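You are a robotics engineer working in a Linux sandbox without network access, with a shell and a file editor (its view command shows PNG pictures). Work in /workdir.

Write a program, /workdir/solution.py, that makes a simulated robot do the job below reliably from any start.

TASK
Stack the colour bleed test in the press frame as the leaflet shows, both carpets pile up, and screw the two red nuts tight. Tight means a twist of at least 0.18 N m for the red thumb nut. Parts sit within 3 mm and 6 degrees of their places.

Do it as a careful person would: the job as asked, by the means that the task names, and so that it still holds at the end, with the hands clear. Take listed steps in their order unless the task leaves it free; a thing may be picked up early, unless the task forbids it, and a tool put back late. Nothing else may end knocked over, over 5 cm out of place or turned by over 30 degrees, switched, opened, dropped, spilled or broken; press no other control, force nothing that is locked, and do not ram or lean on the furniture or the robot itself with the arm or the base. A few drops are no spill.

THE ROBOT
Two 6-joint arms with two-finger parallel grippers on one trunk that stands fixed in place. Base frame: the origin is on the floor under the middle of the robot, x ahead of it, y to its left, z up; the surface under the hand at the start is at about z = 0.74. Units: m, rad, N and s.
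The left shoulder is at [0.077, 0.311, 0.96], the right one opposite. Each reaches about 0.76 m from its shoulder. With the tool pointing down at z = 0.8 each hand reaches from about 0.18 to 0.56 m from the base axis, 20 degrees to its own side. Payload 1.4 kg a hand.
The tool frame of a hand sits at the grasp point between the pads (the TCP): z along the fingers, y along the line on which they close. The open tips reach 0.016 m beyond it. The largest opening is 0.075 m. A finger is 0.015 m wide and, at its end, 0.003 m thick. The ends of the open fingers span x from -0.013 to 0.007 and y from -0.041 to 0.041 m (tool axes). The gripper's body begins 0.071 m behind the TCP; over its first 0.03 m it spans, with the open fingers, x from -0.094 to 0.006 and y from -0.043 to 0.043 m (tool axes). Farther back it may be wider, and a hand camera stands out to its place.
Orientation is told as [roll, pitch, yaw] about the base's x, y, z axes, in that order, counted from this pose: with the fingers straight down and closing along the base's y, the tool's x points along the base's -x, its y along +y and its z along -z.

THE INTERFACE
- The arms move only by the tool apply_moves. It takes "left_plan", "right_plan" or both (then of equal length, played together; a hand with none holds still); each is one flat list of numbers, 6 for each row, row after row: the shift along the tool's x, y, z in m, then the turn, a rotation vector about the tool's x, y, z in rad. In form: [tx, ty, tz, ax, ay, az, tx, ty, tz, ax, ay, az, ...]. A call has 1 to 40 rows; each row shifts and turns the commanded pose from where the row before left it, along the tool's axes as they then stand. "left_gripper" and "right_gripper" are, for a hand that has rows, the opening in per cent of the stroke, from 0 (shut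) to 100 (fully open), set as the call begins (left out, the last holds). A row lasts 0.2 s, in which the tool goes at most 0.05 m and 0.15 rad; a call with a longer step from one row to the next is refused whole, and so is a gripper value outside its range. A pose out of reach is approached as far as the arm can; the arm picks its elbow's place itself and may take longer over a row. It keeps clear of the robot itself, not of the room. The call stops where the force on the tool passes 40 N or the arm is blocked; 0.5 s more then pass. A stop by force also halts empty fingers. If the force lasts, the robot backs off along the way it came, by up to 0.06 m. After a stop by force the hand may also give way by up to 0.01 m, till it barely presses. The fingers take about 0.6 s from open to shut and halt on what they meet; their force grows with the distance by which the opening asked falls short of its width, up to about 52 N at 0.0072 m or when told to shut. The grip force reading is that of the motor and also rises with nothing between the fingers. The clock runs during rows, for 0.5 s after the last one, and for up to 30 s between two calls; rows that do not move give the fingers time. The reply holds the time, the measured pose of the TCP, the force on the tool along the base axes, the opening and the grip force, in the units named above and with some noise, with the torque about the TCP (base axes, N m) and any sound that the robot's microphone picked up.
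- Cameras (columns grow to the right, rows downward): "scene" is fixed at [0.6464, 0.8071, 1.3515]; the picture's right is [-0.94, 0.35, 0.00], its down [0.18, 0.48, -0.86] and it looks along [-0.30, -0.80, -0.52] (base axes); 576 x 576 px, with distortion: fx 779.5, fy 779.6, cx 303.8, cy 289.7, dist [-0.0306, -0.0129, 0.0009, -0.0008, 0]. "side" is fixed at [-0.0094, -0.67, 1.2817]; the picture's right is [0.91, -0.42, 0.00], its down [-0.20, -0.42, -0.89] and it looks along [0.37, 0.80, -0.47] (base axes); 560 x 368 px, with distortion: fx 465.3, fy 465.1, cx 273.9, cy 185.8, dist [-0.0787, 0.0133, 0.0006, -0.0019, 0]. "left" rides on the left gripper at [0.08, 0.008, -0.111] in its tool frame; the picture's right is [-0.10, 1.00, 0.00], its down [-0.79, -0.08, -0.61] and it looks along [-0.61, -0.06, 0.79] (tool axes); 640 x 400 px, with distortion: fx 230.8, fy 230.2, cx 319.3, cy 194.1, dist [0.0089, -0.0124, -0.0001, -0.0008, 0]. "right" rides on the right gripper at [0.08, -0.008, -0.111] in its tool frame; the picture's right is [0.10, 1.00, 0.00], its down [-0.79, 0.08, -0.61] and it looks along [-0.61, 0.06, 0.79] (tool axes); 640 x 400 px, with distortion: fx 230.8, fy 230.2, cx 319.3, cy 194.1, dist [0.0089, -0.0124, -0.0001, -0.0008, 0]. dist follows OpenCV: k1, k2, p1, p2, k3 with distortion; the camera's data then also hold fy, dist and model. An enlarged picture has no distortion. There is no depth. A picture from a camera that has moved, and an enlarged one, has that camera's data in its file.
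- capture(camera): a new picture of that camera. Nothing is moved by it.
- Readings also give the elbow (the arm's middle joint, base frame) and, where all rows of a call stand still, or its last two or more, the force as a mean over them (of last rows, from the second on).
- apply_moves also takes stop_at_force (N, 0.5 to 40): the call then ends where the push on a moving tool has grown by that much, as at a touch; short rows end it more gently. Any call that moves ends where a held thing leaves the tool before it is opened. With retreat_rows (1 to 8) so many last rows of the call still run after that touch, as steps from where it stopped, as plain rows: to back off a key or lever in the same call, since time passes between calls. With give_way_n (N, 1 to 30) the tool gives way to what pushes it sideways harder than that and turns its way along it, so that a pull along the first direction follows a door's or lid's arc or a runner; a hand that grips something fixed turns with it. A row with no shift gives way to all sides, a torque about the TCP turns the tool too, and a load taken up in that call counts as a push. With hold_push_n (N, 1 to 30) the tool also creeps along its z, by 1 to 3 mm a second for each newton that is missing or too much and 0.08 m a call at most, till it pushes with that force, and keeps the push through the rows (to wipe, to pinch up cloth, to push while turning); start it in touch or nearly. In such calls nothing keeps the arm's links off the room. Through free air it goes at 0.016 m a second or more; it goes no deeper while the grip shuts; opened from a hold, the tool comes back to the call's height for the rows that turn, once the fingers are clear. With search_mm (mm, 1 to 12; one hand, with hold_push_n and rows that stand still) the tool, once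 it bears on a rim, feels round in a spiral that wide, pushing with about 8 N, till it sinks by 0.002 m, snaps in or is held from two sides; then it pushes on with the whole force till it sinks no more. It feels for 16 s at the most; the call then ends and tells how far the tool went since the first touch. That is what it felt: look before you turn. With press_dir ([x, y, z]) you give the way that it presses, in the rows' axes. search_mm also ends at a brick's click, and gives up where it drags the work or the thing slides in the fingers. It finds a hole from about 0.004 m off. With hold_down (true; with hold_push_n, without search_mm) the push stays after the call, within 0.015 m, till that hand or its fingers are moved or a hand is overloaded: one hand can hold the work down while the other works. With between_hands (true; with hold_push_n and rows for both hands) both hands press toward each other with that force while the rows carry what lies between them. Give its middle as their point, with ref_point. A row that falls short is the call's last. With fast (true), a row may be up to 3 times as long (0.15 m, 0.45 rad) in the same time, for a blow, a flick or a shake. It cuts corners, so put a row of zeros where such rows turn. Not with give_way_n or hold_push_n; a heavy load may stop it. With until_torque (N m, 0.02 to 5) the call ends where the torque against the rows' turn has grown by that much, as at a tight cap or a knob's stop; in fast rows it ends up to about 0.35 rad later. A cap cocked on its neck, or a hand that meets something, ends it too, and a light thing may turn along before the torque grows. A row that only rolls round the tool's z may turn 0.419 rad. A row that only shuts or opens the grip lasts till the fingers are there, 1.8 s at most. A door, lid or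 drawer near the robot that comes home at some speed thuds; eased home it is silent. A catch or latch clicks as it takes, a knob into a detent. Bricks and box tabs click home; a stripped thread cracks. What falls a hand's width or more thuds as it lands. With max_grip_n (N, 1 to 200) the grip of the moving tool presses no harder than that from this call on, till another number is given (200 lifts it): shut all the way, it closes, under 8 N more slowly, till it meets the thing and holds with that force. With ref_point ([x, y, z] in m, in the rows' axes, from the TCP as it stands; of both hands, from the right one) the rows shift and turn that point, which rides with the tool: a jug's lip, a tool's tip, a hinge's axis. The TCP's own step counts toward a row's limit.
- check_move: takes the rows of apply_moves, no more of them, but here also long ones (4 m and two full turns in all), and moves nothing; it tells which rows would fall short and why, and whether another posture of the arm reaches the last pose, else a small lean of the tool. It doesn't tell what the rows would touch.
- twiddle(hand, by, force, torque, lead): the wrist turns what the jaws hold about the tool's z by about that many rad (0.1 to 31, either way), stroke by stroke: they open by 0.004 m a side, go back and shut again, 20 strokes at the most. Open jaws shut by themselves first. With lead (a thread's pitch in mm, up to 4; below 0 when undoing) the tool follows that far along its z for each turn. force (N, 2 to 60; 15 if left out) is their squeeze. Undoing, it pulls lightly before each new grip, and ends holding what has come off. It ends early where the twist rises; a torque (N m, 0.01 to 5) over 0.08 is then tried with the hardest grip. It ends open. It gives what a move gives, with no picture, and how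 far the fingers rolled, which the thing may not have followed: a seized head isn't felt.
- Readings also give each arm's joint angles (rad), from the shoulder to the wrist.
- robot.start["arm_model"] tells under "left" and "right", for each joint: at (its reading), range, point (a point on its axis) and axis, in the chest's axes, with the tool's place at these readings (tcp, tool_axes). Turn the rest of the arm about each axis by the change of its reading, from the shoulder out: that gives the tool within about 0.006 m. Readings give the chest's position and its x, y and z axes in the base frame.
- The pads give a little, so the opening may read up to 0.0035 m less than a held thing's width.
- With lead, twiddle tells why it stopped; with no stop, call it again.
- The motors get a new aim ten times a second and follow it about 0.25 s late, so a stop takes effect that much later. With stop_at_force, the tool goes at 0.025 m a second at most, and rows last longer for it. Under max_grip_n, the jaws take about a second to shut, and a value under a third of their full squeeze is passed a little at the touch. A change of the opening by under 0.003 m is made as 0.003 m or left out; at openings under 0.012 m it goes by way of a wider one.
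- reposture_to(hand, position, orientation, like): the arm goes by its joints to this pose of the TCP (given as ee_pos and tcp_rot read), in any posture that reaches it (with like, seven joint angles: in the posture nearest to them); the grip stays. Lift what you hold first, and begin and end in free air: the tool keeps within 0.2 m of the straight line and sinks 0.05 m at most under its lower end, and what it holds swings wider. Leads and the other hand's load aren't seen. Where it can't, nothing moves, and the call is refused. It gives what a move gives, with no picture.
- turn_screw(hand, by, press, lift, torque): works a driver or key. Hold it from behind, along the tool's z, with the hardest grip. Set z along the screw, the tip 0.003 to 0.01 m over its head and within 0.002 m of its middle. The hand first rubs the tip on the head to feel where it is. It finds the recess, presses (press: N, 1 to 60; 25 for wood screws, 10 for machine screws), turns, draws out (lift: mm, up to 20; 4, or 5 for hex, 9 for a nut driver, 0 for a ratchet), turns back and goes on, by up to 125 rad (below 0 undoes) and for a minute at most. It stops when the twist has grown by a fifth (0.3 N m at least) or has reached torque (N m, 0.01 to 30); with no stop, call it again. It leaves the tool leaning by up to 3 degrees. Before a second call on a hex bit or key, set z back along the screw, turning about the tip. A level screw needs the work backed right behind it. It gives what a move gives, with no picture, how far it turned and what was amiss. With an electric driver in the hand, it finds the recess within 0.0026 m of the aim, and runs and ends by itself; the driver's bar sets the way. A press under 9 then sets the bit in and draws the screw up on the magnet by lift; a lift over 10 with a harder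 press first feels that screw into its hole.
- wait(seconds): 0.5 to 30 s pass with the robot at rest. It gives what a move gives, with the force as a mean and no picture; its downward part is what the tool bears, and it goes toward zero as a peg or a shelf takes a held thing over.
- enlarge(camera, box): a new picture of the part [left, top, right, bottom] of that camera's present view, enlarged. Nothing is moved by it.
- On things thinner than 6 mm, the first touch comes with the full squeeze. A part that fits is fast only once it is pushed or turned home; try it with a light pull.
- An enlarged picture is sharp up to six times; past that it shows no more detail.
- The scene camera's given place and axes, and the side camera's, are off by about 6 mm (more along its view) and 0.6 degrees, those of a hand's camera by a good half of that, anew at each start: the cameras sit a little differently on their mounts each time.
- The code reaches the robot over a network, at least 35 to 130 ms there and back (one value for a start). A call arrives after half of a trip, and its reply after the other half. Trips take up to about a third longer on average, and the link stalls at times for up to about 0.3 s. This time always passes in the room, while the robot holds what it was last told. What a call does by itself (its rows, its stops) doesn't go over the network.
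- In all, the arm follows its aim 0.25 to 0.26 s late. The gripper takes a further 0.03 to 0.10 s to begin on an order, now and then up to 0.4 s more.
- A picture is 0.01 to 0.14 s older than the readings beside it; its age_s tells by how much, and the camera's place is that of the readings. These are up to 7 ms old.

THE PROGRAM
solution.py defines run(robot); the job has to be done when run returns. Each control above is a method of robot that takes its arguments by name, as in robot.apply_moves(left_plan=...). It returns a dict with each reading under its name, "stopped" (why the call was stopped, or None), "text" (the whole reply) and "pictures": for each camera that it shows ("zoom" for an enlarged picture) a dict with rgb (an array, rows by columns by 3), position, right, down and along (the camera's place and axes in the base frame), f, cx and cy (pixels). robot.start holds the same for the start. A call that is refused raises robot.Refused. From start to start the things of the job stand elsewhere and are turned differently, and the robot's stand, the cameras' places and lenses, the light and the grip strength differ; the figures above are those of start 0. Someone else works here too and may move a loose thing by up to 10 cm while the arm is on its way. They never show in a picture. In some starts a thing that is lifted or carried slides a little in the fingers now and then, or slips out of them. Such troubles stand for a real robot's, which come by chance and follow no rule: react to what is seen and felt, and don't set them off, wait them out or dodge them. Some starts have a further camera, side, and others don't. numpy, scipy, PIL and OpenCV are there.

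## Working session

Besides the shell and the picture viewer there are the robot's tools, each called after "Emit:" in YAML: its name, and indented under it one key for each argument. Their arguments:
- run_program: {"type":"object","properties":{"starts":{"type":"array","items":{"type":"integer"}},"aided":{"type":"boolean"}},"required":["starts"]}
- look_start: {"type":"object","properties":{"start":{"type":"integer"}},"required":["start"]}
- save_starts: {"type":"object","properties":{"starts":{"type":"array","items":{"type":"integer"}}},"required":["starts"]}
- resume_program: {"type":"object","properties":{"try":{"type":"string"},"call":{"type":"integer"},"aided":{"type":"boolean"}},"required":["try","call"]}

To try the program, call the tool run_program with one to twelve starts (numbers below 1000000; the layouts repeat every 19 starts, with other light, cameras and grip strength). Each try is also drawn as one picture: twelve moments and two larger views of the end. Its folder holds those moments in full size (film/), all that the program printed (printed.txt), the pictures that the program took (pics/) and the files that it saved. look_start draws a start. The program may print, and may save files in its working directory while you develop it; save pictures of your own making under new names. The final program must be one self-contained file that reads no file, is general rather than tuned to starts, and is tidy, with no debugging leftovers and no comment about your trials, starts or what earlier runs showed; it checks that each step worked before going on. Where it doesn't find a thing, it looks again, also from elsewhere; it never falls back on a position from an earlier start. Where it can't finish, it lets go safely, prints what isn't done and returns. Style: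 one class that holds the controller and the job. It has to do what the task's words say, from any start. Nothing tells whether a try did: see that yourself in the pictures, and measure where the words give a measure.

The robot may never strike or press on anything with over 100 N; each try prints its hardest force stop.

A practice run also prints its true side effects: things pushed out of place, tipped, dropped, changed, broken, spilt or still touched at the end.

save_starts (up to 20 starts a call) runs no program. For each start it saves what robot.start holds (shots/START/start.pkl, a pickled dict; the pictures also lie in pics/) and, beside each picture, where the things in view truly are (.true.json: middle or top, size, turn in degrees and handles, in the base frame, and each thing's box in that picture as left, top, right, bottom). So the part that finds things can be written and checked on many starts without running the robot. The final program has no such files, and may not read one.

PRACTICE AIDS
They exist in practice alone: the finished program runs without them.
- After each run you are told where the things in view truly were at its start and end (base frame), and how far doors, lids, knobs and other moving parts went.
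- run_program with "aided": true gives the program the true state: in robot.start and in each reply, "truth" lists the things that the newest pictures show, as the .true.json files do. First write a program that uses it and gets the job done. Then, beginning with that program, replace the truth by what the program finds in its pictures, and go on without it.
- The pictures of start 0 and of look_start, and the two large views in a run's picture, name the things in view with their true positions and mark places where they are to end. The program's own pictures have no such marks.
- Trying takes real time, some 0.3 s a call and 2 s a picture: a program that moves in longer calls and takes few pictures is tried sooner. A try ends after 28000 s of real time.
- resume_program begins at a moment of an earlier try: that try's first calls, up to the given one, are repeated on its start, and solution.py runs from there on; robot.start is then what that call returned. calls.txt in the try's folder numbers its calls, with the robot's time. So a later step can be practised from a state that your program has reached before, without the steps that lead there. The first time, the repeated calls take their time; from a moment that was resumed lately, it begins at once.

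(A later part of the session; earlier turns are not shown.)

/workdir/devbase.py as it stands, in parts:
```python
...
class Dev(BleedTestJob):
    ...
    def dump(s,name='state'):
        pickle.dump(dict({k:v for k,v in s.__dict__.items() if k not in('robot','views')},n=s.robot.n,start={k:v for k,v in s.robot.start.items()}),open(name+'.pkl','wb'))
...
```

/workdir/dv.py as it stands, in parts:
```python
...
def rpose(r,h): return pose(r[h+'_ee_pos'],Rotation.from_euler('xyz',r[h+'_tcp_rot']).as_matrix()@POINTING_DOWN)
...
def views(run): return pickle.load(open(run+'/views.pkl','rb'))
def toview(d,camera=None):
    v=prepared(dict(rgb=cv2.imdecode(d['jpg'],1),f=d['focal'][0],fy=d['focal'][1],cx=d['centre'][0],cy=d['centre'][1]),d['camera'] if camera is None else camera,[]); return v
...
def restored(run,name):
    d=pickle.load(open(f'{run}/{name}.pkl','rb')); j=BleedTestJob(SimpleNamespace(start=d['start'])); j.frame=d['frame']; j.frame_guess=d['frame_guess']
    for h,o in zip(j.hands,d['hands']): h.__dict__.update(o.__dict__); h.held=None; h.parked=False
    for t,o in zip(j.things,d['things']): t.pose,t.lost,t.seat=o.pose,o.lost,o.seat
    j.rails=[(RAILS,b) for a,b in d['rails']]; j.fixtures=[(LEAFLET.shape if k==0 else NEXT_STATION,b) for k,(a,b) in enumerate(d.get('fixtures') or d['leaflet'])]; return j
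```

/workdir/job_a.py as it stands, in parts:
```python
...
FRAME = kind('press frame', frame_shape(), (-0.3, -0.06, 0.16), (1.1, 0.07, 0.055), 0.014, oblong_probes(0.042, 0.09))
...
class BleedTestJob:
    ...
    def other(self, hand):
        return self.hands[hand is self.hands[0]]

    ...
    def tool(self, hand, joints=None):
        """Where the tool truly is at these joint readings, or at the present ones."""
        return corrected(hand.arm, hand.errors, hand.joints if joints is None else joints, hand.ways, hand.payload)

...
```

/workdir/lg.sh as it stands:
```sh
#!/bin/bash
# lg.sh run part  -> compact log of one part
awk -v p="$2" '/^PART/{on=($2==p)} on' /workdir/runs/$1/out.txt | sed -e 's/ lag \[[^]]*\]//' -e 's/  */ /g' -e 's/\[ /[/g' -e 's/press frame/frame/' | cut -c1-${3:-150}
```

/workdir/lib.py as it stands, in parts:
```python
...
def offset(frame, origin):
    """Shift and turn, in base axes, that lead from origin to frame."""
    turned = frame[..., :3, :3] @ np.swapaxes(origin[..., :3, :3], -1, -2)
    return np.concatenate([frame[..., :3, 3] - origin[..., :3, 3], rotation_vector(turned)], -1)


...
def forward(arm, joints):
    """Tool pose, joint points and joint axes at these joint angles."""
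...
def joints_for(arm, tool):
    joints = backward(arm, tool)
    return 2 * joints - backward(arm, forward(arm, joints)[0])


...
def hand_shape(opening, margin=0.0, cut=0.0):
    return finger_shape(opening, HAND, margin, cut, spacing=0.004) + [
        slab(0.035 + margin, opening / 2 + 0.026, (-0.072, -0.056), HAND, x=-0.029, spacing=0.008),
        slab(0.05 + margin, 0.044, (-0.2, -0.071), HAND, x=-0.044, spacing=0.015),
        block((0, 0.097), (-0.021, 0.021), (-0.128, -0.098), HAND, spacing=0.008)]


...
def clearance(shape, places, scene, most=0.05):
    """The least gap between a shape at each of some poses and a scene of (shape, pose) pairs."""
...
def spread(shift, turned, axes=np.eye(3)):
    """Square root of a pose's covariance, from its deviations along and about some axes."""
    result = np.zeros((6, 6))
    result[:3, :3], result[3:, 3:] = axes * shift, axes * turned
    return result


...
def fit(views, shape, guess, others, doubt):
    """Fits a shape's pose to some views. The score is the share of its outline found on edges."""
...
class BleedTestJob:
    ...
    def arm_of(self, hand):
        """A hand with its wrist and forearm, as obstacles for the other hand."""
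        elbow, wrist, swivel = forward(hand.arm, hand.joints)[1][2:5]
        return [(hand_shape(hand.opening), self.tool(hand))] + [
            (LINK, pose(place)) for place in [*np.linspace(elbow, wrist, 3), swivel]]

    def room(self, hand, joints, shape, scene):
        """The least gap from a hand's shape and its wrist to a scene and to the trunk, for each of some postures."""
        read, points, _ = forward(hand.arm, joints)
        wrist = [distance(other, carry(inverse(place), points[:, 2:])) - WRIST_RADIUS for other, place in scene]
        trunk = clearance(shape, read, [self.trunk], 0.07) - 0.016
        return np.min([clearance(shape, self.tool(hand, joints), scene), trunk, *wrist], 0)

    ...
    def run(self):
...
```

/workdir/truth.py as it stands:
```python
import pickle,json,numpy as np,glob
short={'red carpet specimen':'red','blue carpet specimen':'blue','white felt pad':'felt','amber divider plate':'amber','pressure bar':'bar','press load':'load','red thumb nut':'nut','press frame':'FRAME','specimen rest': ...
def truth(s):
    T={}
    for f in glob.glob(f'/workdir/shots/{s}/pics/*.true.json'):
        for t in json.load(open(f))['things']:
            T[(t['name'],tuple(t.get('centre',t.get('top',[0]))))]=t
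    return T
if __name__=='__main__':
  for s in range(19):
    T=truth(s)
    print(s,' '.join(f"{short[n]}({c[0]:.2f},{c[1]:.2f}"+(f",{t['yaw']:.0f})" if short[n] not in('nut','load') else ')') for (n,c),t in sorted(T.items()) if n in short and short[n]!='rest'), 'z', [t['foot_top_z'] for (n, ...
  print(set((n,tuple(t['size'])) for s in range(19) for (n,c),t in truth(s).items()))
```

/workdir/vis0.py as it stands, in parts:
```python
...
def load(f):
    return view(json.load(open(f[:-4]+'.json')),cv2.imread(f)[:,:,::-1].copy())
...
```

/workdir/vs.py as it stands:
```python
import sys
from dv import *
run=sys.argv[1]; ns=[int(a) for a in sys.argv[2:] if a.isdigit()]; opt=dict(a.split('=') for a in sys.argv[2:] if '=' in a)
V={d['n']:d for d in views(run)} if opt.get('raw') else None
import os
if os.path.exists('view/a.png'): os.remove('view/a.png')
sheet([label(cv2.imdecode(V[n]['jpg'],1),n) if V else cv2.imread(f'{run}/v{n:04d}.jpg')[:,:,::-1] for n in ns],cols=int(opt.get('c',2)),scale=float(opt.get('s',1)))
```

```bash
cd /workdir; cat > t45.py <<'E'
import pickle,sys
r=sys.argv[1]; a=int(sys.argv[2])
L=pickle.load(open(f'/workdir/runs/{r}/log.pkl','rb')); stroke=None
for i,(n,k,x) in enumerate(L):
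    if i<a: continue
    if 'until_torque' in k:
        h='left' if 'left_plan' in k else 'right'; stroke=(i+1,h[0],len(k[h+'_plan'])//6,'STOP' if x['stopped'] else '',x[h+'_moment'],x[h+'_force'],x[h+'_ee_pos'][2],x[h+'_gripper_width'])
        T=x.get('truth') or []
        print(*stroke,[(t['centre'][2],t['yaw']) for t in sorted(T,key=lambda t:-t['centre'][1]) if 'nut' in t['name']],[(t['foot_top_z'],t['tilt']) for t in T if 'bar' in t['name']])
E
python t45.py 032_start2021 585 | cut -c1-170; echo;  python t45.py 032_start2015 660 | cut -c1-170; python vs.py runs/032_start2021 695 697 711 713 raw=1 s=.9 2>&1 | tail -1; grep -E "^    fit" runs/032_start2021/out.txt | tail -8
```

```text
588 l 28  [-0.1, -0.44, 0.05] [-5.7, 2.3, 0.9] 0.8228 0.0252 [(0.818, 19.0), (0.82, 4.0)] [([0.792, 0.82], 0)]
592 l 28  [0.0, -0.01, -0.01] [4.0, -2.0, 0.5] 0.8232 0.0252 [(0.817, -160.0), (0.82, 4.0)] [([0.792, 0.82], 0)]
596 l 28  [-0.17, -0.3, 0.02] [-2.5, 1.4, 0.0] 0.8219 0.0252 [(0.816, 20.0), (0.82, 4.0)] [([0.792, 0.82], 0)]
600 l 28  [0.03, -0.09, 0.08] [2.9, -1.0, 0.5] 0.8215 0.0252 [(0.816, -160.0), (0.82, 4.0)] [([0.792, 0.82], 0)]
604 l 28  [0.06, 0.01, 0.05] [1.5, -0.1, 1.2] 0.824 0.0252 [(0.815, 20.0), (0.82, 4.0)] [([0.792, 0.82], 0)]
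608 l 28  [-0.06, -0.44, 0.03] [-3.7, 2.7, -0.2] 0.8227 0.0252 [(0.815, -160.0), (0.82, 4.0)] [([0.792, 0.82], 0)]
612 l 28  [0.01, -0.17, 0.08] [3.1, -2.5, -0.2] 0.8226 0.0252 [(0.814, 20.0), (0.82, 4.0)] [([0.793, 0.821], 0)]
616 l 28  [-0.13, -0.13, 0.06] [-3.9, 1.4, -0.5] 0.8225 0.0252 [(0.813, -160.0), (0.82, 4.0)] [([0.793, 0.821], 0)]
620 l 28  [-0.12, -0.32, -0.02] [-3.2, 2.4, -0.3] 0.8213 0.0252 [(0.813, 20.0), (0.82, 4.0)] [([0.793, 0.821], 0)]
624 l 28  [0.17, 0.45, 0.05] [0.1, -0.6, -0.8] 0.8229 0.0252 [(0.812, -159.0), (0.82, 4.0)] [([0.791, 0.826], 2)]
628 l 13 STOP [0.11, 0.09, -0.02] [-2.1, -0.2, -0.3] 0.8228 0.0255 [(0.812, 151.0), (0.82, 4.0)] [([0.791, 0.828], 3)]
644 r 28  [-0.03, -0.05, 0.08] [-6.8, -4.9, 0.2] 0.8288 0.0266 [(0.812, 164.0), (0.82, -173.0)] [([0.791, 0.825], 2)]
648 r 28  [0.03, -0.06, 0.08] [-1.0, -1.7, -0.9] 0.8277 0.0262 [(0.812, -147.0), (0.819, 9.0)] [([0.792, 0.822], 1)]
652 r 28  [-0.18, 0.14, 0.01] [1.1, 1.1, 1.5] 0.8273 0.0252 [(0.812, -125.0), (0.818, -161.0)] [([0.792, 0.823], 1)]
656 r 28  [-0.27, 0.32, 0.06] [6.0, 3.7, 0.4] 0.829 0.0252 [(0.812, -122.0), (0.818, 20.0)] [([0.792, 0.823], 1)]
660 r 28  [-0.13, 0.02, 0.0] [4.2, 2.5, -0.5] 0.8284 0.0252 [(0.812, -116.0), (0.817, -159.0)] [([0.792, 0.823], 1)]
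664 r 28  [-0.2, 0.14, 0.06] [-0.2, -1.2, 0.4] 0.8257 0.0252 [(0.812, -86.0), (0.816, 20.0)] [([0.792, 0.821], 0)]
668 r 28  [-0.01, -0.02, 0.05] [1.1, 0.9, 0.8] 0.8288 0.0252 [(0.812, -77.0), (0.816, -159.0)] [([0.792, 0.821], 0)]
672 r 28  [-0.15, 0.14, 0.06] [-0.9, -1.4, 0.0] 0.826 0.0252 [(0.812, -73.0), (0.815, 20.0)] [([0.792, 0.821], 0)]
676 r 28  [-0.03, -0.17, 0.06] [-2.0, -1.6, 0.3] 0.8259 0.0252 [(0.812, -73.0), (0.815, -160.0)] [([0.792, 0.821], 0)]
680 r 28  [-0.04, -0.19, 0.06] [3.3, 2.7, 0.5] 0.8257 0.0252 [(0.812, -71.0), (0.814, 20.0)] [([0.792, 0.82], 0)]
684 r 28  [-0.2, 0.2, 0.08] [1.1, 0.7, -0.2] 0.8258 0.0252 [(0.812, -73.0), (0.813, -160.0)] [([0.792, 0.821], 0)]
688 r 28  [-0.08, 0.08, 0.15] [0.1, 0.3, -0.1] 0.8276 0.0252 [(0.813, -74.0), (0.813, 21.0)] [([0.793, 0.821], 0)]
692 r 28 STOP [0.13, 0.15, -0.07] [-0.6, -1.4, 0.9] 0.8277 0.0255 [(0.812, -74.0), (0.813, -27.0)] [([0.793, 0.821], 0)]
708 l 28 STOP [0.09, 0.17, -0.09] [-0.2, 1.1, -1.0] 0.821 0.0252 [(0.812, -74.0), (0.813, -27.0)] [([0.792, 0.821], 0)]

664 r 28  [-0.26, 0.57, 0.24] [-0.2, -0.6, 0.1] 0.8263 0.0253 [(0.812, -60.0), (0.812, -109.0)] [([0.792, 0.82], 0)]
668 r 1  [-0.09, 0.28, 0.15] [7.1, 3.2, 2.4] 0.8256 0.0255 [(0.812, -60.0), (0.811, -113.0)] [([0.791, 0.82], 0)]
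682 l 27 STOP [-0.14, -0.08, -0.07] [-0.6, 1.6, 0.6] 0.8227 0.0269 [(0.811, -153.0), (0.811, -113.0)] [([0.792, 0.82], 0)]
697 r 28 STOP [-0.13, 0.28, -0.11] [4.1, 2.5, -1.8] 0.8263 0.0251 [(0.812, -153.0), (0.811, -146.0)] [([0.791, 0.82], 0)]
KeyError: 695
    fit [633] press frame 0.80 [103] [-0.1 -0.7 -0.2  0.5  8.   4.7]
    fit [633] thumb nut 0.85 [86] [-0.3 -0.  -4.6  0.  -0.   0. ]
    fit [638] press frame 0.81 [158] [ -0.1  -0.    0.4   4.7 -12.1  -2.7]
    fit [697] press frame 0.87 [127] [ 0.4 -0.6  0.   0.2 -0.3 -0.9]
    fit [697] thumb nut 0.82 [83] [-0.2 -0.3 -3.3  0.  -0.  -0. ]
    fit [702] press frame 0.88 [47] [-0.7  0.3 -0.6 -0.6  2.5 -4. ]
    fit [713] press frame 0.78 [50] [ 0.   0.3 -0.   1.6  2.3 -2.4]
    fit [713] thumb nut 0.87 [83] [-0.4  0.1 -2.9 -0.  -0.  -0. ]
```

```bash
cd /workdir; python vs.py runs/032_start2021 633 697 702 713 raw=1 s=.9 2>&1 | tail -1; ls runs/032_start2021/film
```

```text
00_0s.png
01_50s.png
02_87s.png
03_141s.png
04_198s.png
05_325s.png
06_461s.png
07_669s.png
08_782s.png
09_972s.png
10_1140s.png
11_1345s.png
```

View /workdir/view/a.png

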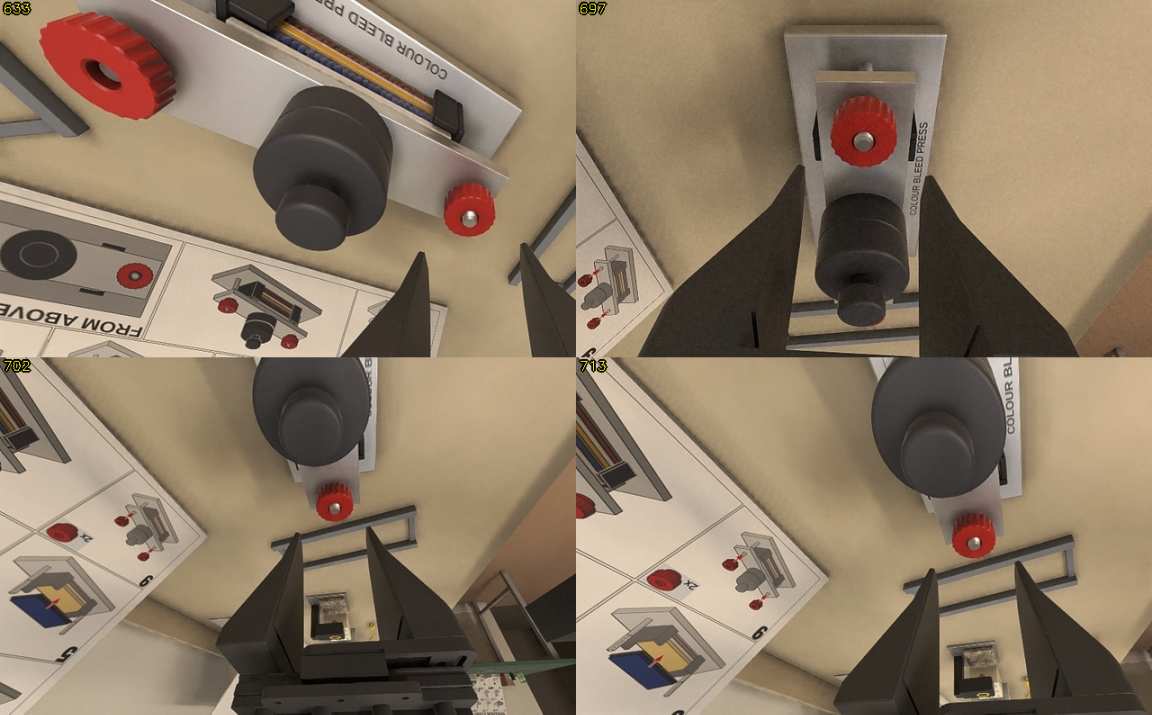

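```bash
cd /workdir; cat > t46.py <<'E'
import pickle,sys
r=sys.argv[1]; a,b=map(int,sys.argv[2:4])
L=pickle.load(open(f'/workdir/runs/{r}/log.pkl','rb'))
for i,(n,k,x) in enumerate(L):
    if a<=i+1<=b and x.get('truth'):
        T=x['truth']; g=lambda s:[(round(t['centre'][0]*1e3),round(t['centre'][1]*1e3),round(t['foot_top_z'][0]*1e3)-740,round(t['foot_top_z'][1]*1e3)-740,int(t['yaw']),t['tilt']) for t in T if s in t['name']]
        print(i+1,'T' if 'until_torque' in k else n[0],g('bar'),g('load'),[f for f in g('felt') if f[2]>40],[f[2:5] for f in g('nut') if f[1]>30])
E
python t46.py 032_start2021 604 640 | tr -d ',' | uniq -f2 | cut -c1-150;  python t46.py 032_start2021 686 714 | tr -d ',' | uniq -f2 | cut -c1-150
```

```text
604 T [(486 24 52 80 -90 0)] [(485 24 62 124 145 0)] [(486 24 46 52 -90 0)] [(65 85 20)]
608 T [(486 24 52 80 -90 0)] [(485 24 62 124 145 0)] [(486 24 46 52 -90 0)] [(65 85 -160)]
610 a [(486 24 53 81 -90 0)] [(485 24 63 125 145 0)] [(486 24 47 53 -90 0)] [(65 85 -160)]
611 a [(486 24 53 81 -90 0)] [(485 24 63 125 145 0)] [(486 24 47 53 -90 0)] [(65 85 -161)]
612 T [(486 24 53 81 -90 0)] [(485 24 63 125 145 0)] [(486 24 47 53 -90 0)] [(64 84 20)]
616 T [(486 24 53 81 -90 0)] [(485 24 63 125 145 0)] [(486 24 47 53 -90 0)] [(63 83 -160)]
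619 a [(486 24 53 81 -90 0)] [(486 24 63 125 145 0)] [(486 24 47 53 -90 0)] [(63 83 -160)]
620 T [(486 24 53 81 -90 0)] [(486 24 63 125 145 0)] [(486 24 47 53 -90 0)] [(63 83 20)]
624 T [(486 25 51 86 -90 2)] [(486 27 63 128 145 2)] [(486 24 47 57 -90 2)] [(62 82 -159)]
625 a [(486 25 51 84 -90 2)] [(486 26 63 127 145 2)] [(486 24 47 55 -90 1)] [(62 82 -159)]
626 a [(486 25 51 84 -90 2)] [(486 26 63 127 144 2)] [(486 25 47 53 -90 0)] [(62 82 -159)]
627 a [(486 25 51 85 -90 2)] [(486 26 63 128 144 2)] [(486 25 47 53 -90 0)] [(62 82 -159)]
628 T [(486 25 51 88 -90 3)] [(486 27 63 129 144 3)] [(486 25 47 54 -90 1)] [(62 82 151)]
629 a [(486 25 51 88 -90 3)] [(486 27 64 129 144 3)] [(486 25 47 54 -90 1)] [(62 82 151)]
630 a [(486 25 51 86 -90 2)] [(486 27 63 128 144 2)] [(486 25 47 55 -90 2)] [(62 82 152)]
686 a [(486 24 52 81 -90 0)] [(486 25 63 125 125 0)] [(486 24 47 53 -90 0)] [(62 82 -74)]
688 T [(486 24 53 81 -91 0)] [(485 25 63 125 125 0)] [(486 24 47 53 -90 0)] [(62 83 -74)]
689 a [(486 24 52 81 -91 0)] [(485 25 63 125 125 0)] [(486 24 47 53 -90 0)] [(62 82 -74)]
690 a [(485 24 52 81 -91 0)] [(486 25 63 125 125 0)] [(486 24 47 53 -90 0)] [(62 82 -74)]
691 a [(485 24 52 81 -91 0)] [(486 25 63 125 125 0)] [(485 24 47 53 -90 0)] [(62 82 -74)]
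692 T [(485 24 53 81 -91 0)] [(486 25 63 125 125 0)] [(485 24 47 53 -90 0)] [(62 83 -74)]
693 a [(485 24 53 81 -91 0)] [(486 25 63 125 125 0)] [(485 24 47 53 -90 0)] [(62 82 -74)]
694 a [(485 24 52 81 -91 0)] [(486 25 62 125 125 0)] [(485 24 47 53 -90 0)] [(62 82 -74)]
707 a [(485 24 52 81 -91 0)] [(486 25 63 125 125 0)] [(485 24 47 53 -90 0)] [(62 82 -74)]
709 a [(485 24 52 81 -91 0)] [(486 25 62 125 125 0)] [(485 24 47 53 -90 0)] [(62 82 -74)]
```

```bash
cd /workdir; ./lg.sh 032_start2019 4 330 | grep -v -E "^ (step)" | head -32 | cut -c1-330; echo ......; ./lg.sh 032_start2026 2 330 | grep -v -E "^ (step|fit)" | head -12
```

```text
PART 4 white felt 299 422.6
 PICK left cost 1.4 yaw -100 tilt 19 shift [0. 0.0045 0.0149]
 fit [303] white felt 0.54 [172] [4.8 -6.6 1.3 0. 0. 59.8]
 fit [306] white felt 0.52 [172] [0.3 0.7 -0.5 0. 0. -0.2]
 squeeze 310 0.0391 10.7
 WITNESS 313 True [-253. -214. 241.]
 fit [315] frame 0.66 [252] [0.1 -1.5 -0.1 -19.2 1.1 -0.8]
 fit [317] frame 0.80 [340] [-0.6 0.7 2.9 16.1 -9.8 4.2]
 fit [315, 317] ? 0.40 [119, 155] [-0.1 0.1 1. 1.5 0.7 -7.4]
 fit [315, 317] ? 0.42 [119, 154] [-1.2 0.2 1.5 -7.6 3. -36.6]
 REGROUP 317 Trouble('the white felt is not seen in the fingers')
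 !! 324 apply_moves ["right hand out of reach, approached as far as the arm can: row 13 (row 13: the arm would meet the robot's body; short by 0.004 m and 0.017 rad)"]
 REGROUP 324 Trouble('the right hand was stopped on its way')
 squeeze 336 0.058 0.0
 PICK left cost 1.3 yaw -44 tilt 9 shift [0. 0.0018 0.018 ]
 fit [340] white felt 0.50 [172] [-4.8 0.5 1.2 0. 0. -14.3]
 REGROUP 340 Trouble('the white felt is not where it was')
 squeeze 343 0.075 0.1
 fit [348, 352] white felt 0.81 [150, 224] [0.4 -1.4 1.6 -0. 0. -24.7]
 fit [348, 352] white felt 0.75 [151, 224] [0.1 0.3 -3.7 -0.1 0. 48.9]
 fit [348, 352] white felt 0.82 [150, 225] [0.2 -1.7 2.8 -31.9 33.5 -24.4]
 fit [348, 352] white felt 0.82 [150, 225] [0.1 1.2 -8.4 -39.7 37.9 43.8]
 fit [348, 352] white felt 0.54 [217, 200] [-4.5 -1.1 4.3 -10. 70.3 -2.6]
 fit [348, 352] white felt 0.54 [217, 200] [-4.5 -1.1 4.3 -10. 70.3 -2.6]
 fit [348, 352] white felt 0.80 [102, 0] [-2.7 2. -9.3 -44.6 -23. -3.3]
 fit [348, 352] white felt 0.72 [150, 0] [-2.5 7.1 -7. 10.3 -28.4 19.9]
 TRUTH FOUND white felt true [44. 263. 3.] -49.0 0 mine-true [-0.1 2.2 4.5] yaw -48.9 tilt 1.0
 PICK left cost 1.3 yaw -45 tilt 9 shift [0. 0.0018 0.018 ]
 fit [355] white felt 0.84 [172] [1.3 -0.3 -0.2 -0.1 -0.1 -0.1]
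 fit [358] white felt 0.83 [172] [-0.1 -0.6 -0.4 -0.2 -0.2 -0.9]
 squeeze 362 0.0391 9.9
 !! 365 apply_moves ["right hand out of reach, approached as far as the arm can: row 13 (row 13: the arm would meet the robot's body; short by 0.012 m and 0.07 rad)"]
......
PART 2 amber plate 190 269.0
 PICK right cost 1.3 yaw 99 tilt 5 shift [-0. -0.0004 0.014 ]
 squeeze 201 0.0435 11.5
 !! 205 apply_moves ['left hand out of reach, approached as far as the arm can: row 16 (row 16: the arm would meet the other arm; short by 0.02 m and 0.017 rad)']
 REGROUP 205 Trouble('the left hand was stopped on its way')
 !! 213 apply_moves ['left hand out of reach, approached as far as the arm can: row 16 (row 16: the arm would meet the other arm; short by 0.017 m and 0.017 rad)']
 REGROUP 213 Trouble('the left hand was stopped on its way')
 !! 217 apply_moves ['right hand out of reach, approached as far as the arm can: row 3 (row 3: the arm would meet the other arm; short by 0.01 m and 0.0 rad)']
 squeeze 225 0.0576 0.0
 PICK left cost 1.4 yaw -90 tilt 10 shift [0. 0.0018 0.018 ]
 squeeze 237 0.0432 12.9
 WITNESS 240 True [-214. -180. 228.]
```

```bash
cd /workdir; python vs.py runs/032_start2019 303 315 317 340 s=.9 2>&1 | tail -1
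```

```text
(no output)
```

View /workdir/view/a.png

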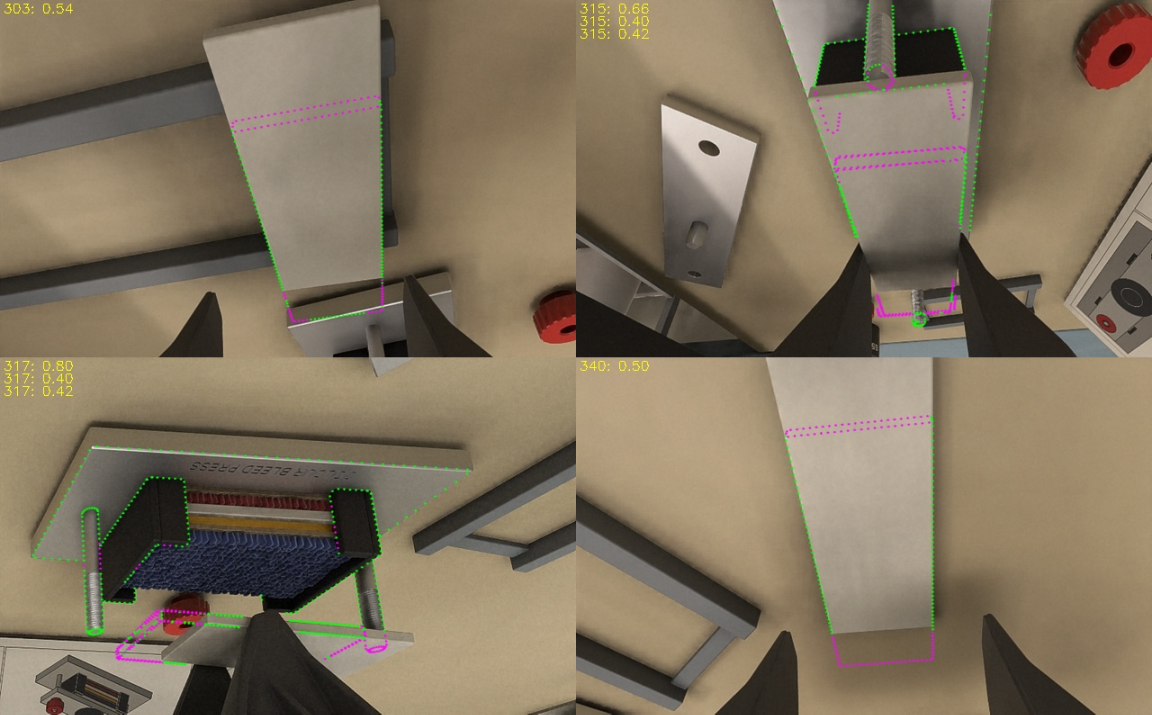

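```bash
cd /workdir; cat > t47.py <<'E'
from dv import *
def at(run,n):
    L=pickle.load(open(f'runs/{run}/log.pkl','rb')); j=restored('runs/'+run,'survey'); r=L[n-1][2]
    for h in j.hands:
        h.joints=joints_for(h.arm,rpose(r,h.name)); T,P,_=forward(h.arm,h.joints); print(run,n,h.name,'q',h.joints.round(2),'tcp',T[:3,3].round(3),'cam',(T@h.mount)[:3,3].round(3),'elbow/wrist/swivel',P[2:5].round(3).tolist())
    for h in j.hands: print('   room',h.name,j.room(h,h.joints[None],hand_shape(.075),j.arm_of(j.other(h))), clearance(hand_shape(.075),j.tool(h)[None],[j.trunk],.2))
at('032_start2019',324);at('032_start2019',365);at('032_start2026',205);at('032_start2026',217)
E
python t47.py; grep -h "out of reach" runs/03[012]*/out.txt | sed -e 's/[0-9.]\+//g' | cut -c1-160 | sort | uniq -c
```

```text
032_start2019 324 left q [ 0.78  0.64  1.55  0.6   1.31 -0.74] tcp [ 0.381 -0.037  0.841] cam [0.381 0.078 0.905] elbow/wrist/swivel [[0.186, 0.176, 1.172], [0.352, 0.01, 1.079], [0.397, -0.034, 1.024]]
032_start2019 324 right q [ 0.79 -0.69  2.38  1.    1.46 -0.19] tcp [ 0.171 -0.173  0.959] cam [ 0.12  -0.278  1.022] elbow/wrist/swivel [[-0.044, -0.405, 1.164], [0.133, -0.227, 1.195], [0.18, -0.179, 1.145]]
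   room left [0.05] [0.1501]
   room right [0.05] [0.0757]
032_start2019 365 left q [ 0.83  0.75  1.34  0.82  1.44 -0.71] tcp [ 0.379 -0.04   0.84 ] cam [0.379 0.063 0.923] elbow/wrist/swivel [[0.195, 0.152, 1.153], [0.359, -0.027, 1.084], [0.396, -0.068, 1.021]]
032_start2019 365 right q [ 0.74 -0.67  2.37  1.    1.46 -0.17] tcp [ 0.177 -0.178  0.958] cam [ 0.12  -0.279  1.022] elbow/wrist/swivel [[-0.046, -0.398, 1.167], [0.138, -0.228, 1.194], [0.188, -0.182, 1.143]]
   room left [0.05] [0.1585]
   room right [0.05] [0.0743]
032_start2026 205 left q [ 1.45 -0.08  1.51  0.88  1.79  0.33] tcp [ 0.129 -0.076  1.126] cam [0.07  0.05  1.138] elbow/wrist/swivel [[0.06, 0.301, 1.223], [0.089, 0.069, 1.318], [0.099, -0.011, 1.298]]
032_start2026 205 right q [ 0.78  0.7   1.45  0.85  1.5  -0.78] tcp [ 0.381 -0.011  0.834] cam [ 0.383 -0.107  0.932] elbow/wrist/swivel [[0.195, -0.166, 1.162], [0.365, 0.001, 1.078], [0.4, 0.036, 1.011]]
   room left [0.0325] [0.2]
   room right [0.0347] [0.1523]
032_start2026 217 left q [ 1.45 -0.09  1.53  0.87  1.79  0.32] tcp [ 0.129 -0.075  1.122] cam [0.07  0.051 1.134] elbow/wrist/swivel [[0.06, 0.303, 1.223], [0.089, 0.069, 1.315], [0.099, -0.011, 1.294]]
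032_start2026 217 right q [ 0.78  0.7   1.43  0.88  1.5  -0.78] tcp [ 0.381 -0.011  0.839] cam [ 0.384 -0.108  0.937] elbow/wrist/swivel [[0.195, -0.167, 1.162], [0.366, 0.001, 1.083], [0.401, 0.036, 1.015]]
   room left [0.0337] [0.2]
   room right [0.0351] [0.1552]
      2   !!  apply_moves ["right hand out of reach, approached as far as the arm can: row  (row : the arm would meet the robot's body; short by  m and  rad)"]
      2   !!  apply_moves ['left hand out of reach, approached as far as the arm can: row  (row : the arm would meet the other arm; short by  m and  rad)']
      2   !!  apply_moves ['right hand out of reach, approached as far as the arm can: row  (row : joint  at its end ( is at the shoulder); short by  m and  rad)']
      1   !!  apply_moves ['right hand out of reach, approached as far as the arm can: row  (row : the arm would meet the other arm; short by  m and  rad)']
```

```bash
cd /workdir; ./lg.sh 032_start2027 6 130 | grep -v -E "^ (fit|step pick)" | head -64
```

```text
PART 6 press load 408 577.2
 PICK left cost 1.1 yaw -59 tilt 19 shift [-0.0023 0.0039 0.0294]
 squeeze 419 0.0489 57.0
 WITNESS 422 True [46. -280. 257.]
 SEEN line_up [-3.9 7.3 17.8 -0.7 0.3 0.1] aside 8.3
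 TRUTH watch press load true [-3. 4. 133.] 87.0 1 mine-true [-0.8 3.7 -2.2] yaw -89.9 tilt 0.9
 SEEN line_up [1.7 2.8 5.9 0.1 0.7 -0.3] aside 3.3
 TRUTH watch press load true [3. 0. 121.] 87.0 1 mine-true [-0.9 2.7 -2.1] yaw -90.3 tilt 0.8
 SEEN line_up [-0.6 0. 1.2 -0.2 -0. 0.1] aside 0.7
 TRUTH watch press load true [0. -2. 116.] 87.0 0 mine-true [-0.6 2.2 -1.8] yaw -89.9 tilt 0.3
 step line_up 437 err [-0.7 0.1 1.4 -2.2 -2.5 -0.4] h 15.4
 step lower 438 err [-1.6 0.2 6.1 -5. -2.6 2.3] h 15.8
 WIGGLE 439 0.003 [1.5 -1.6 0.1 3.9 -9.4 3.1]
 WIGGLE 440 0.004 [0.9 -0.7 0.1 -2. -3.6 0.9]
 WIGGLE 441 0.005 [-0.3 -0.2 0.2 2.6 -0.7 0.4]
 REGROUP 441 Trouble('the press load does not go down into its place')
 WITNESS 448 True [-311. -115. 269.]
 SEEN line_up [-4.1 -2.2 25.7 0.5 0.3 0.2] aside 4.7
 TRUTH watch press load true [-4. -2. 139.] 87.0 1 mine-true [0. -0.5 -0.3] yaw -89.8 tilt 0.7
 SEEN line_up [4. 2.2 6.3 -0.1 0.3 -0.4] aside 4.7
 TRUTH watch press load true [5. 3. 119.] 87.0 1 mine-true [-0.8 -0.7 0.3] yaw -90.4 tilt 0.4
 SEEN line_up [-1.1 0.2 2. 0.1 0.2 0.3] aside 1.2
 TRUTH watch press load true [-1. 0. 115.] 87.0 0 mine-true [0.1 0.2 -0. ] yaw -89.7 tilt 0.3
 SEEN line_up [0.1 -0.5 1.7 0.2 -0.1 -0.1] aside 0.5
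 TRUTH watch press load true [0. 0. 115.] 87.0 0 mine-true [0.1 -0.6 -0.3] yaw -90.1 tilt 0.3
 step line_up 470 err [-1.9 1.5 0.3 1.3 2.1 0.8] h 14.3
 step lower 471 err [-1.5 0.5 4. 3. -4. -1.9] h 13.1
 WIGGLE 472 0.003 [1.1 -1. 2.3 -5.7 -4.3 7.9]
 WIGGLE 473 0.004 [-0.6 0.1 0.4 -0.3 -1.3 -1.4]
 WIGGLE 474 0.005 [1.6 -2.7 1.6 -5.1 -6.6 -4.1]
 REGROUP 474 Trouble('the press load does not go down into its place')
 step set_down 481 err [-0.3 0.1 1.4 3.1 5.7 -1.9] h -54.1
 step set_down 482 err [0.5 -1. 1.4 -2.3 0.2 -4.1] h -62.0
 step set_down 483 err [0.3 -0.4 1.7 -3.9 -0.8 -2.5] h -65.7
 step set_down 484 err [0.8 -0.2 3.5 -2.1 -3.7 4.2] h -65.9
 squeeze 486 0.064 0.1
 PICK left cost 1.1 yaw -59 tilt 19 shift [-0.0023 0.0039 0.0294]
 squeeze 497 0.0489 57.1
 WITNESS 500 True [46. -280. 259.]
 SEEN line_up [-2.8 1.6 26.8 0.2 0.2 0. ] aside 3.2
 TRUTH watch press load true [-3. 2. 140.] 86.0 1 mine-true [0.4 -0.5 -0.2] yaw -90.0 tilt 0.3
 SEEN line_up [2. 2.4 11. -0.1 0.1 -0.2] aside 3.2
 TRUTH watch press load true [2. 3. 124.] 86.0 1 mine-true [0.1 -0.6 0. ] yaw -90.3 tilt 0.2
 SEEN line_up [-1.6 0. 1.8 -0.1 0.1 0.1] aside 1.6
 TRUTH watch press load true [-1. 0. 115.] 86.0 1 mine-true [-0.5 0.1 -0.2] yaw -89.9 tilt 0.2
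 SEEN line_up [-0.1 -0.3 2.5 0.1 0.1 -0.2] aside 0.4
 TRUTH watch press load true [0. 0. 116.] 86.0 1 mine-true [-0.1 -0.4 -0.5] yaw -90.2 tilt 0.2
 step line_up 521 err [-1.5 0.9 -0.6 2.5 2.9 1.5] h 13.4
 step lower 522 err [-0.8 0.5 -0.2 5.3 1. 5.6] h 5.8
 step lower 523 err [-0.9 0.5 1.3 4.5 1.9 1.2] h -0.2
 SEEN lower [-0.5 -0.3 -19.9 0.3 0.1 0.1] aside 0.6
 TRUTH watch press load true [0. 0. 94.] 86.0 1 mine-true [-0.4 -0.5 -0.9] yaw -89.9 tilt 0.3
 squeeze 529 0.064 0.1
 MISFIT 0.6 -0.4 0.1
 TRUTH END press load true [0. 0. 93.] 86.0 0 mine-true [-0.3 -0.5 -0.4] yaw -90.1 tilt 0.2
DONE 6 call 534
```

```bash
cd /workdir; ./lg.sh 032_start2027 6 130 | grep -E "^ (fit|step pick)" | head -20; python vs.py runs/032_start2027 424 426 s=.9;  ./lg.sh 032_start2015 5 130 | grep -E "WIGGLE|step l|SEEN"
```

```text
 fit [412] press load 0.84 [97] [-0.2 6.6 0.3 -0. 0. 9.9]
 step pick 413 err [-2.4 1.4 -4.5 7.7 6.6 1.1] 
 fit [415] press load 0.84 [100] [0.8 0.6 0.3 -0.1 0. 1. ]
 step pick 416 err [-0.7 -2.9 8.4 -11.6 -2.4 -0. ] 
 step pick 417 err [-1.9 -0.7 1. -8.3 -1.4 0.3] 
 step pick 418 err [-1.2 0.7 -1.2 5.3 2.9 1. ] 
 fit [424] frame 0.62 [251] [1.8 0.5 12.4 8.8 -14.5 2. ]
 fit [426] frame 0.81 [292] [-0.9 -2.1 -11.8 -11.4 7.3 -1.3]
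 fit [424, 426] press load 0.53 [73, 68] [-0.8 1.1 -1.6 -0.7 -0.4 -0.1]
 fit [424, 426] press load 0.65 [70, 58] [-2.7 6.2 5.1 -12.9 -10.6 -0.3]
 fit [429] frame 0.64 [177] [0.4 0.2 -0.4 -1.8 1. 2.5]
 fit [431] frame 0.81 [291] [-1.3 -2.4 -11.4 -9.7 6.3 -4. ]
 fit [429, 431] press load 0.67 [70, 50] [0.4 -0.2 -0.5 0.3 0. 0.1]
 fit [429, 431] press load 0.67 [71, 49] [0.4 0.1 -0.5 15.9 1.9 3.2]
 fit [434] frame 0.67 [172] [0. -0.7 -1.8 3.3 2.4 -1.9]
 fit [436] frame 0.81 [279] [-1.4 -1.7 -9.4 -12.6 3.9 -2. ]
 fit [434, 436] press load 0.67 [70, 54] [0.4 -1.3 -1.6 0.8 0.1 0.1]
 fit [434, 436] press load 0.69 [71, 54] [0.3 -1.2 -1.7 12.6 3.9 1.8]
 fit [451] frame 0.74 [173] [0.6 -1.4 -5.6 -11.6 4.2 -2.6]
 fit [453] frame 0.73 [306] [-3.2 0.2 -3.5 2. -1.7 -2. ]
 SEEN line_up [-2. 3.5 24. 0.6 -2.9 -0. ] aside 4.0
 SEEN line_up [3. -4.6 2.4 -0.3 1. 0.3] aside 5.8
 SEEN line_up [-0.3 -0.3 1.6 -0.4 0.3 -0.4] aside 1.0
 step line_up 376 err [-0.2 1.1 2.7 6.1 -9.1 1.7] h 30.8
 step lower 377 err [-0.3 1. 0.7 -1.1 -6.7 -1.3] h 25.0
 step lower 378 err [-0.1 0.9 1.4 -0.4 -7.7 -2.4] h 19.3
 step lower 379 err [0.2 1.1 5.9 -0.2 -8.5 1.7] h 17.4
 WIGGLE 380 0.003 [0.2 -0.2 -0.7 -1. -0.5 0.8]
 WIGGLE 381 0.004 [0.2 0.3 2.1 -0. -0.6 4.4]
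 WIGGLE 382 0.005 [-0.7 -0.4 -4.5 0.7 0.9 -1. ]
 step lower 383 err [0. 1.3 5.6 -2.2 -2.5 6.2] h 10.6
 WIGGLE 384 0.003 [0.2 0.4 -0.5 1.5 0.9 -1. ]
 WIGGLE 385 0.004 [0.2 0. -1.3 5.3 -8.4 -1. ]
 step lower 386 err [0.4 1.4 4.7 1.6 -3.6 4.2] h 3.2
 SEEN lower [0.1 0.8 -29.8 0.1 0.2 0.2] aside 1.0
```

View /workdir/view/a.png

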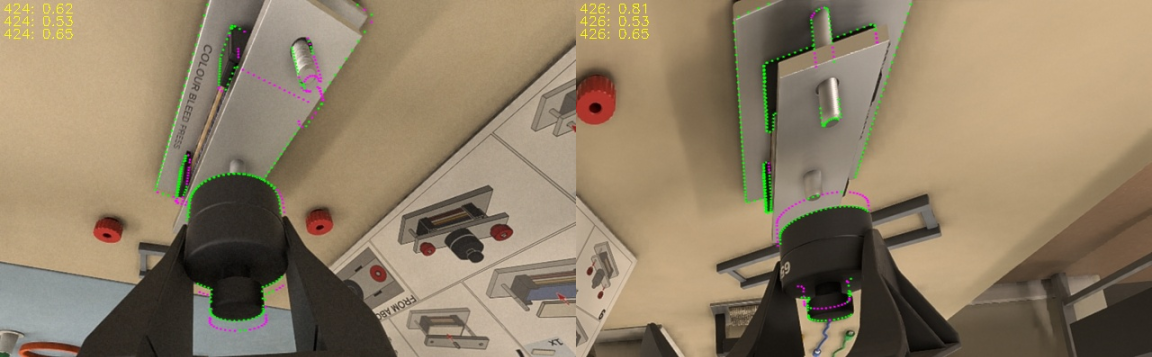

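```bash
cd /workdir; nproc; cat > t48.py <<'E'
from dv import *
from multiprocessing import Pool
def one(run):
    j=restored(run,'survey'); base=j.frame; out=[]
    for d in views(run):
        if 'sight_frame' not in d['caller']: continue
        v=toview(d); v.blinds=[j.trunk]+[(hand_shape(o,.0015),t) for o,t,p in d['hands'] if not p]
        others=[(t.shape,p) for t,p in zip(j.things,d['places']) if p is not None]
        F=[fit([v],FRAME.shape,g,others,spread([s]*3,[3*s]*3)) for g,s in ((d['frame'],.002),(base,.002),(base,.005),(d['frame'],.005))]
        out.append((run[5:],d['n'],d['tag'],[f.score for f in F],[offset(f.pose,base)[:3] for f in F],F[0].count))
    return out
if __name__=='__main__':
    R=sum(Pool(8).map(one,sorted(glob.glob('runs/032_*'))),[]); pickle.dump(R,open('t48.pkl','wb'))
E
time OMP_NUM_THREADS=1 timeout 570 python t48.py
```

```text
2
real	9m29.422s
user	17m18.235s
sys	0m19.104s
```

```bash
cd /workdir; sed -i "s/if 'sight_frame' not in d\['caller'\]: continue/if 'sight_frame' not in d['caller'] or d['n']%3: continue/; s/Pool(8)/Pool(2)/" t48.py; time OMP_NUM_THREADS=1 OPENBLAS_NUM_THREADS=1 timeout 570 python t48.py; cat > t49.py <<'E'
from dv import *
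R=pickle.load(open('t48.pkl','rb')); S=np.array([r[3] for r in R]); P=np.array([r[4] for r in R]); b=S.argmax(1); best=P[np.arange(len(R)),b]
print(len(R),'score pct',np.percentile(S.max(1),[1,5,25,50,75]))
for k in range(4):
    d=np.linalg.norm(P[:,k]-best,axis=1)*1e3; print(k,'worse>.04:',(S.max(1)-S[:,k]>.04).sum(),'d>2mm',(d>2).sum(),'d>4',(d>4).sum())
print('best off base pct',np.percentile(np.linalg.norm(best,axis=1)*1e3,[50,90,99,100]))
for r in R:
    s=np.array(r[3])
    if s.max()-s.min()>.06: print(r[0],r[1],r[2],r[5],s.round(2),[(p*1e3).round().astype(int).tolist() for p in r[4]])
E
python t49.py | cut -c1-170 | head -40
```

```text
447 score pct [0.7189 0.7426 0.7836 0.8082 0.8317]
0 worse>.04: 7 d>2mm 5 d>4 2
1 worse>.04: 1 d>2mm 1 d>4 0
2 worse>.04: 1 d>2mm 1 d>4 0
3 worse>.04: 1 d>2mm 1 d>4 0
best off base pct [1.3493 2.6729 5.101  6.194 ]
032_start2027 408 5 192 [0.66 0.72 0.74 0.73] [[1, 2, 2], [1, 0, 2], [1, 1, 3], [1, 1, 3]]
032_start2027 426 6 295 [0.54 0.81 0.81 0.81] [[0, 2, 13], [0, 0, 0], [0, -1, 1], [0, -1, 1]]
032_start2027 429 6 176 [0.65 0.73 0.74 0.72] [[1, 1, 12], [2, -2, 4], [2, -2, 4], [2, -1, 6]]
032_start2032 516 8 27 [0.76 0.8  0.81 0.82] [[-1, -1, -1], [-1, 0, -1], [-1, 0, -1], [-1, -1, -1]]
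real	3m5.513s
user	5m27.317s
sys	0m4.964s
```

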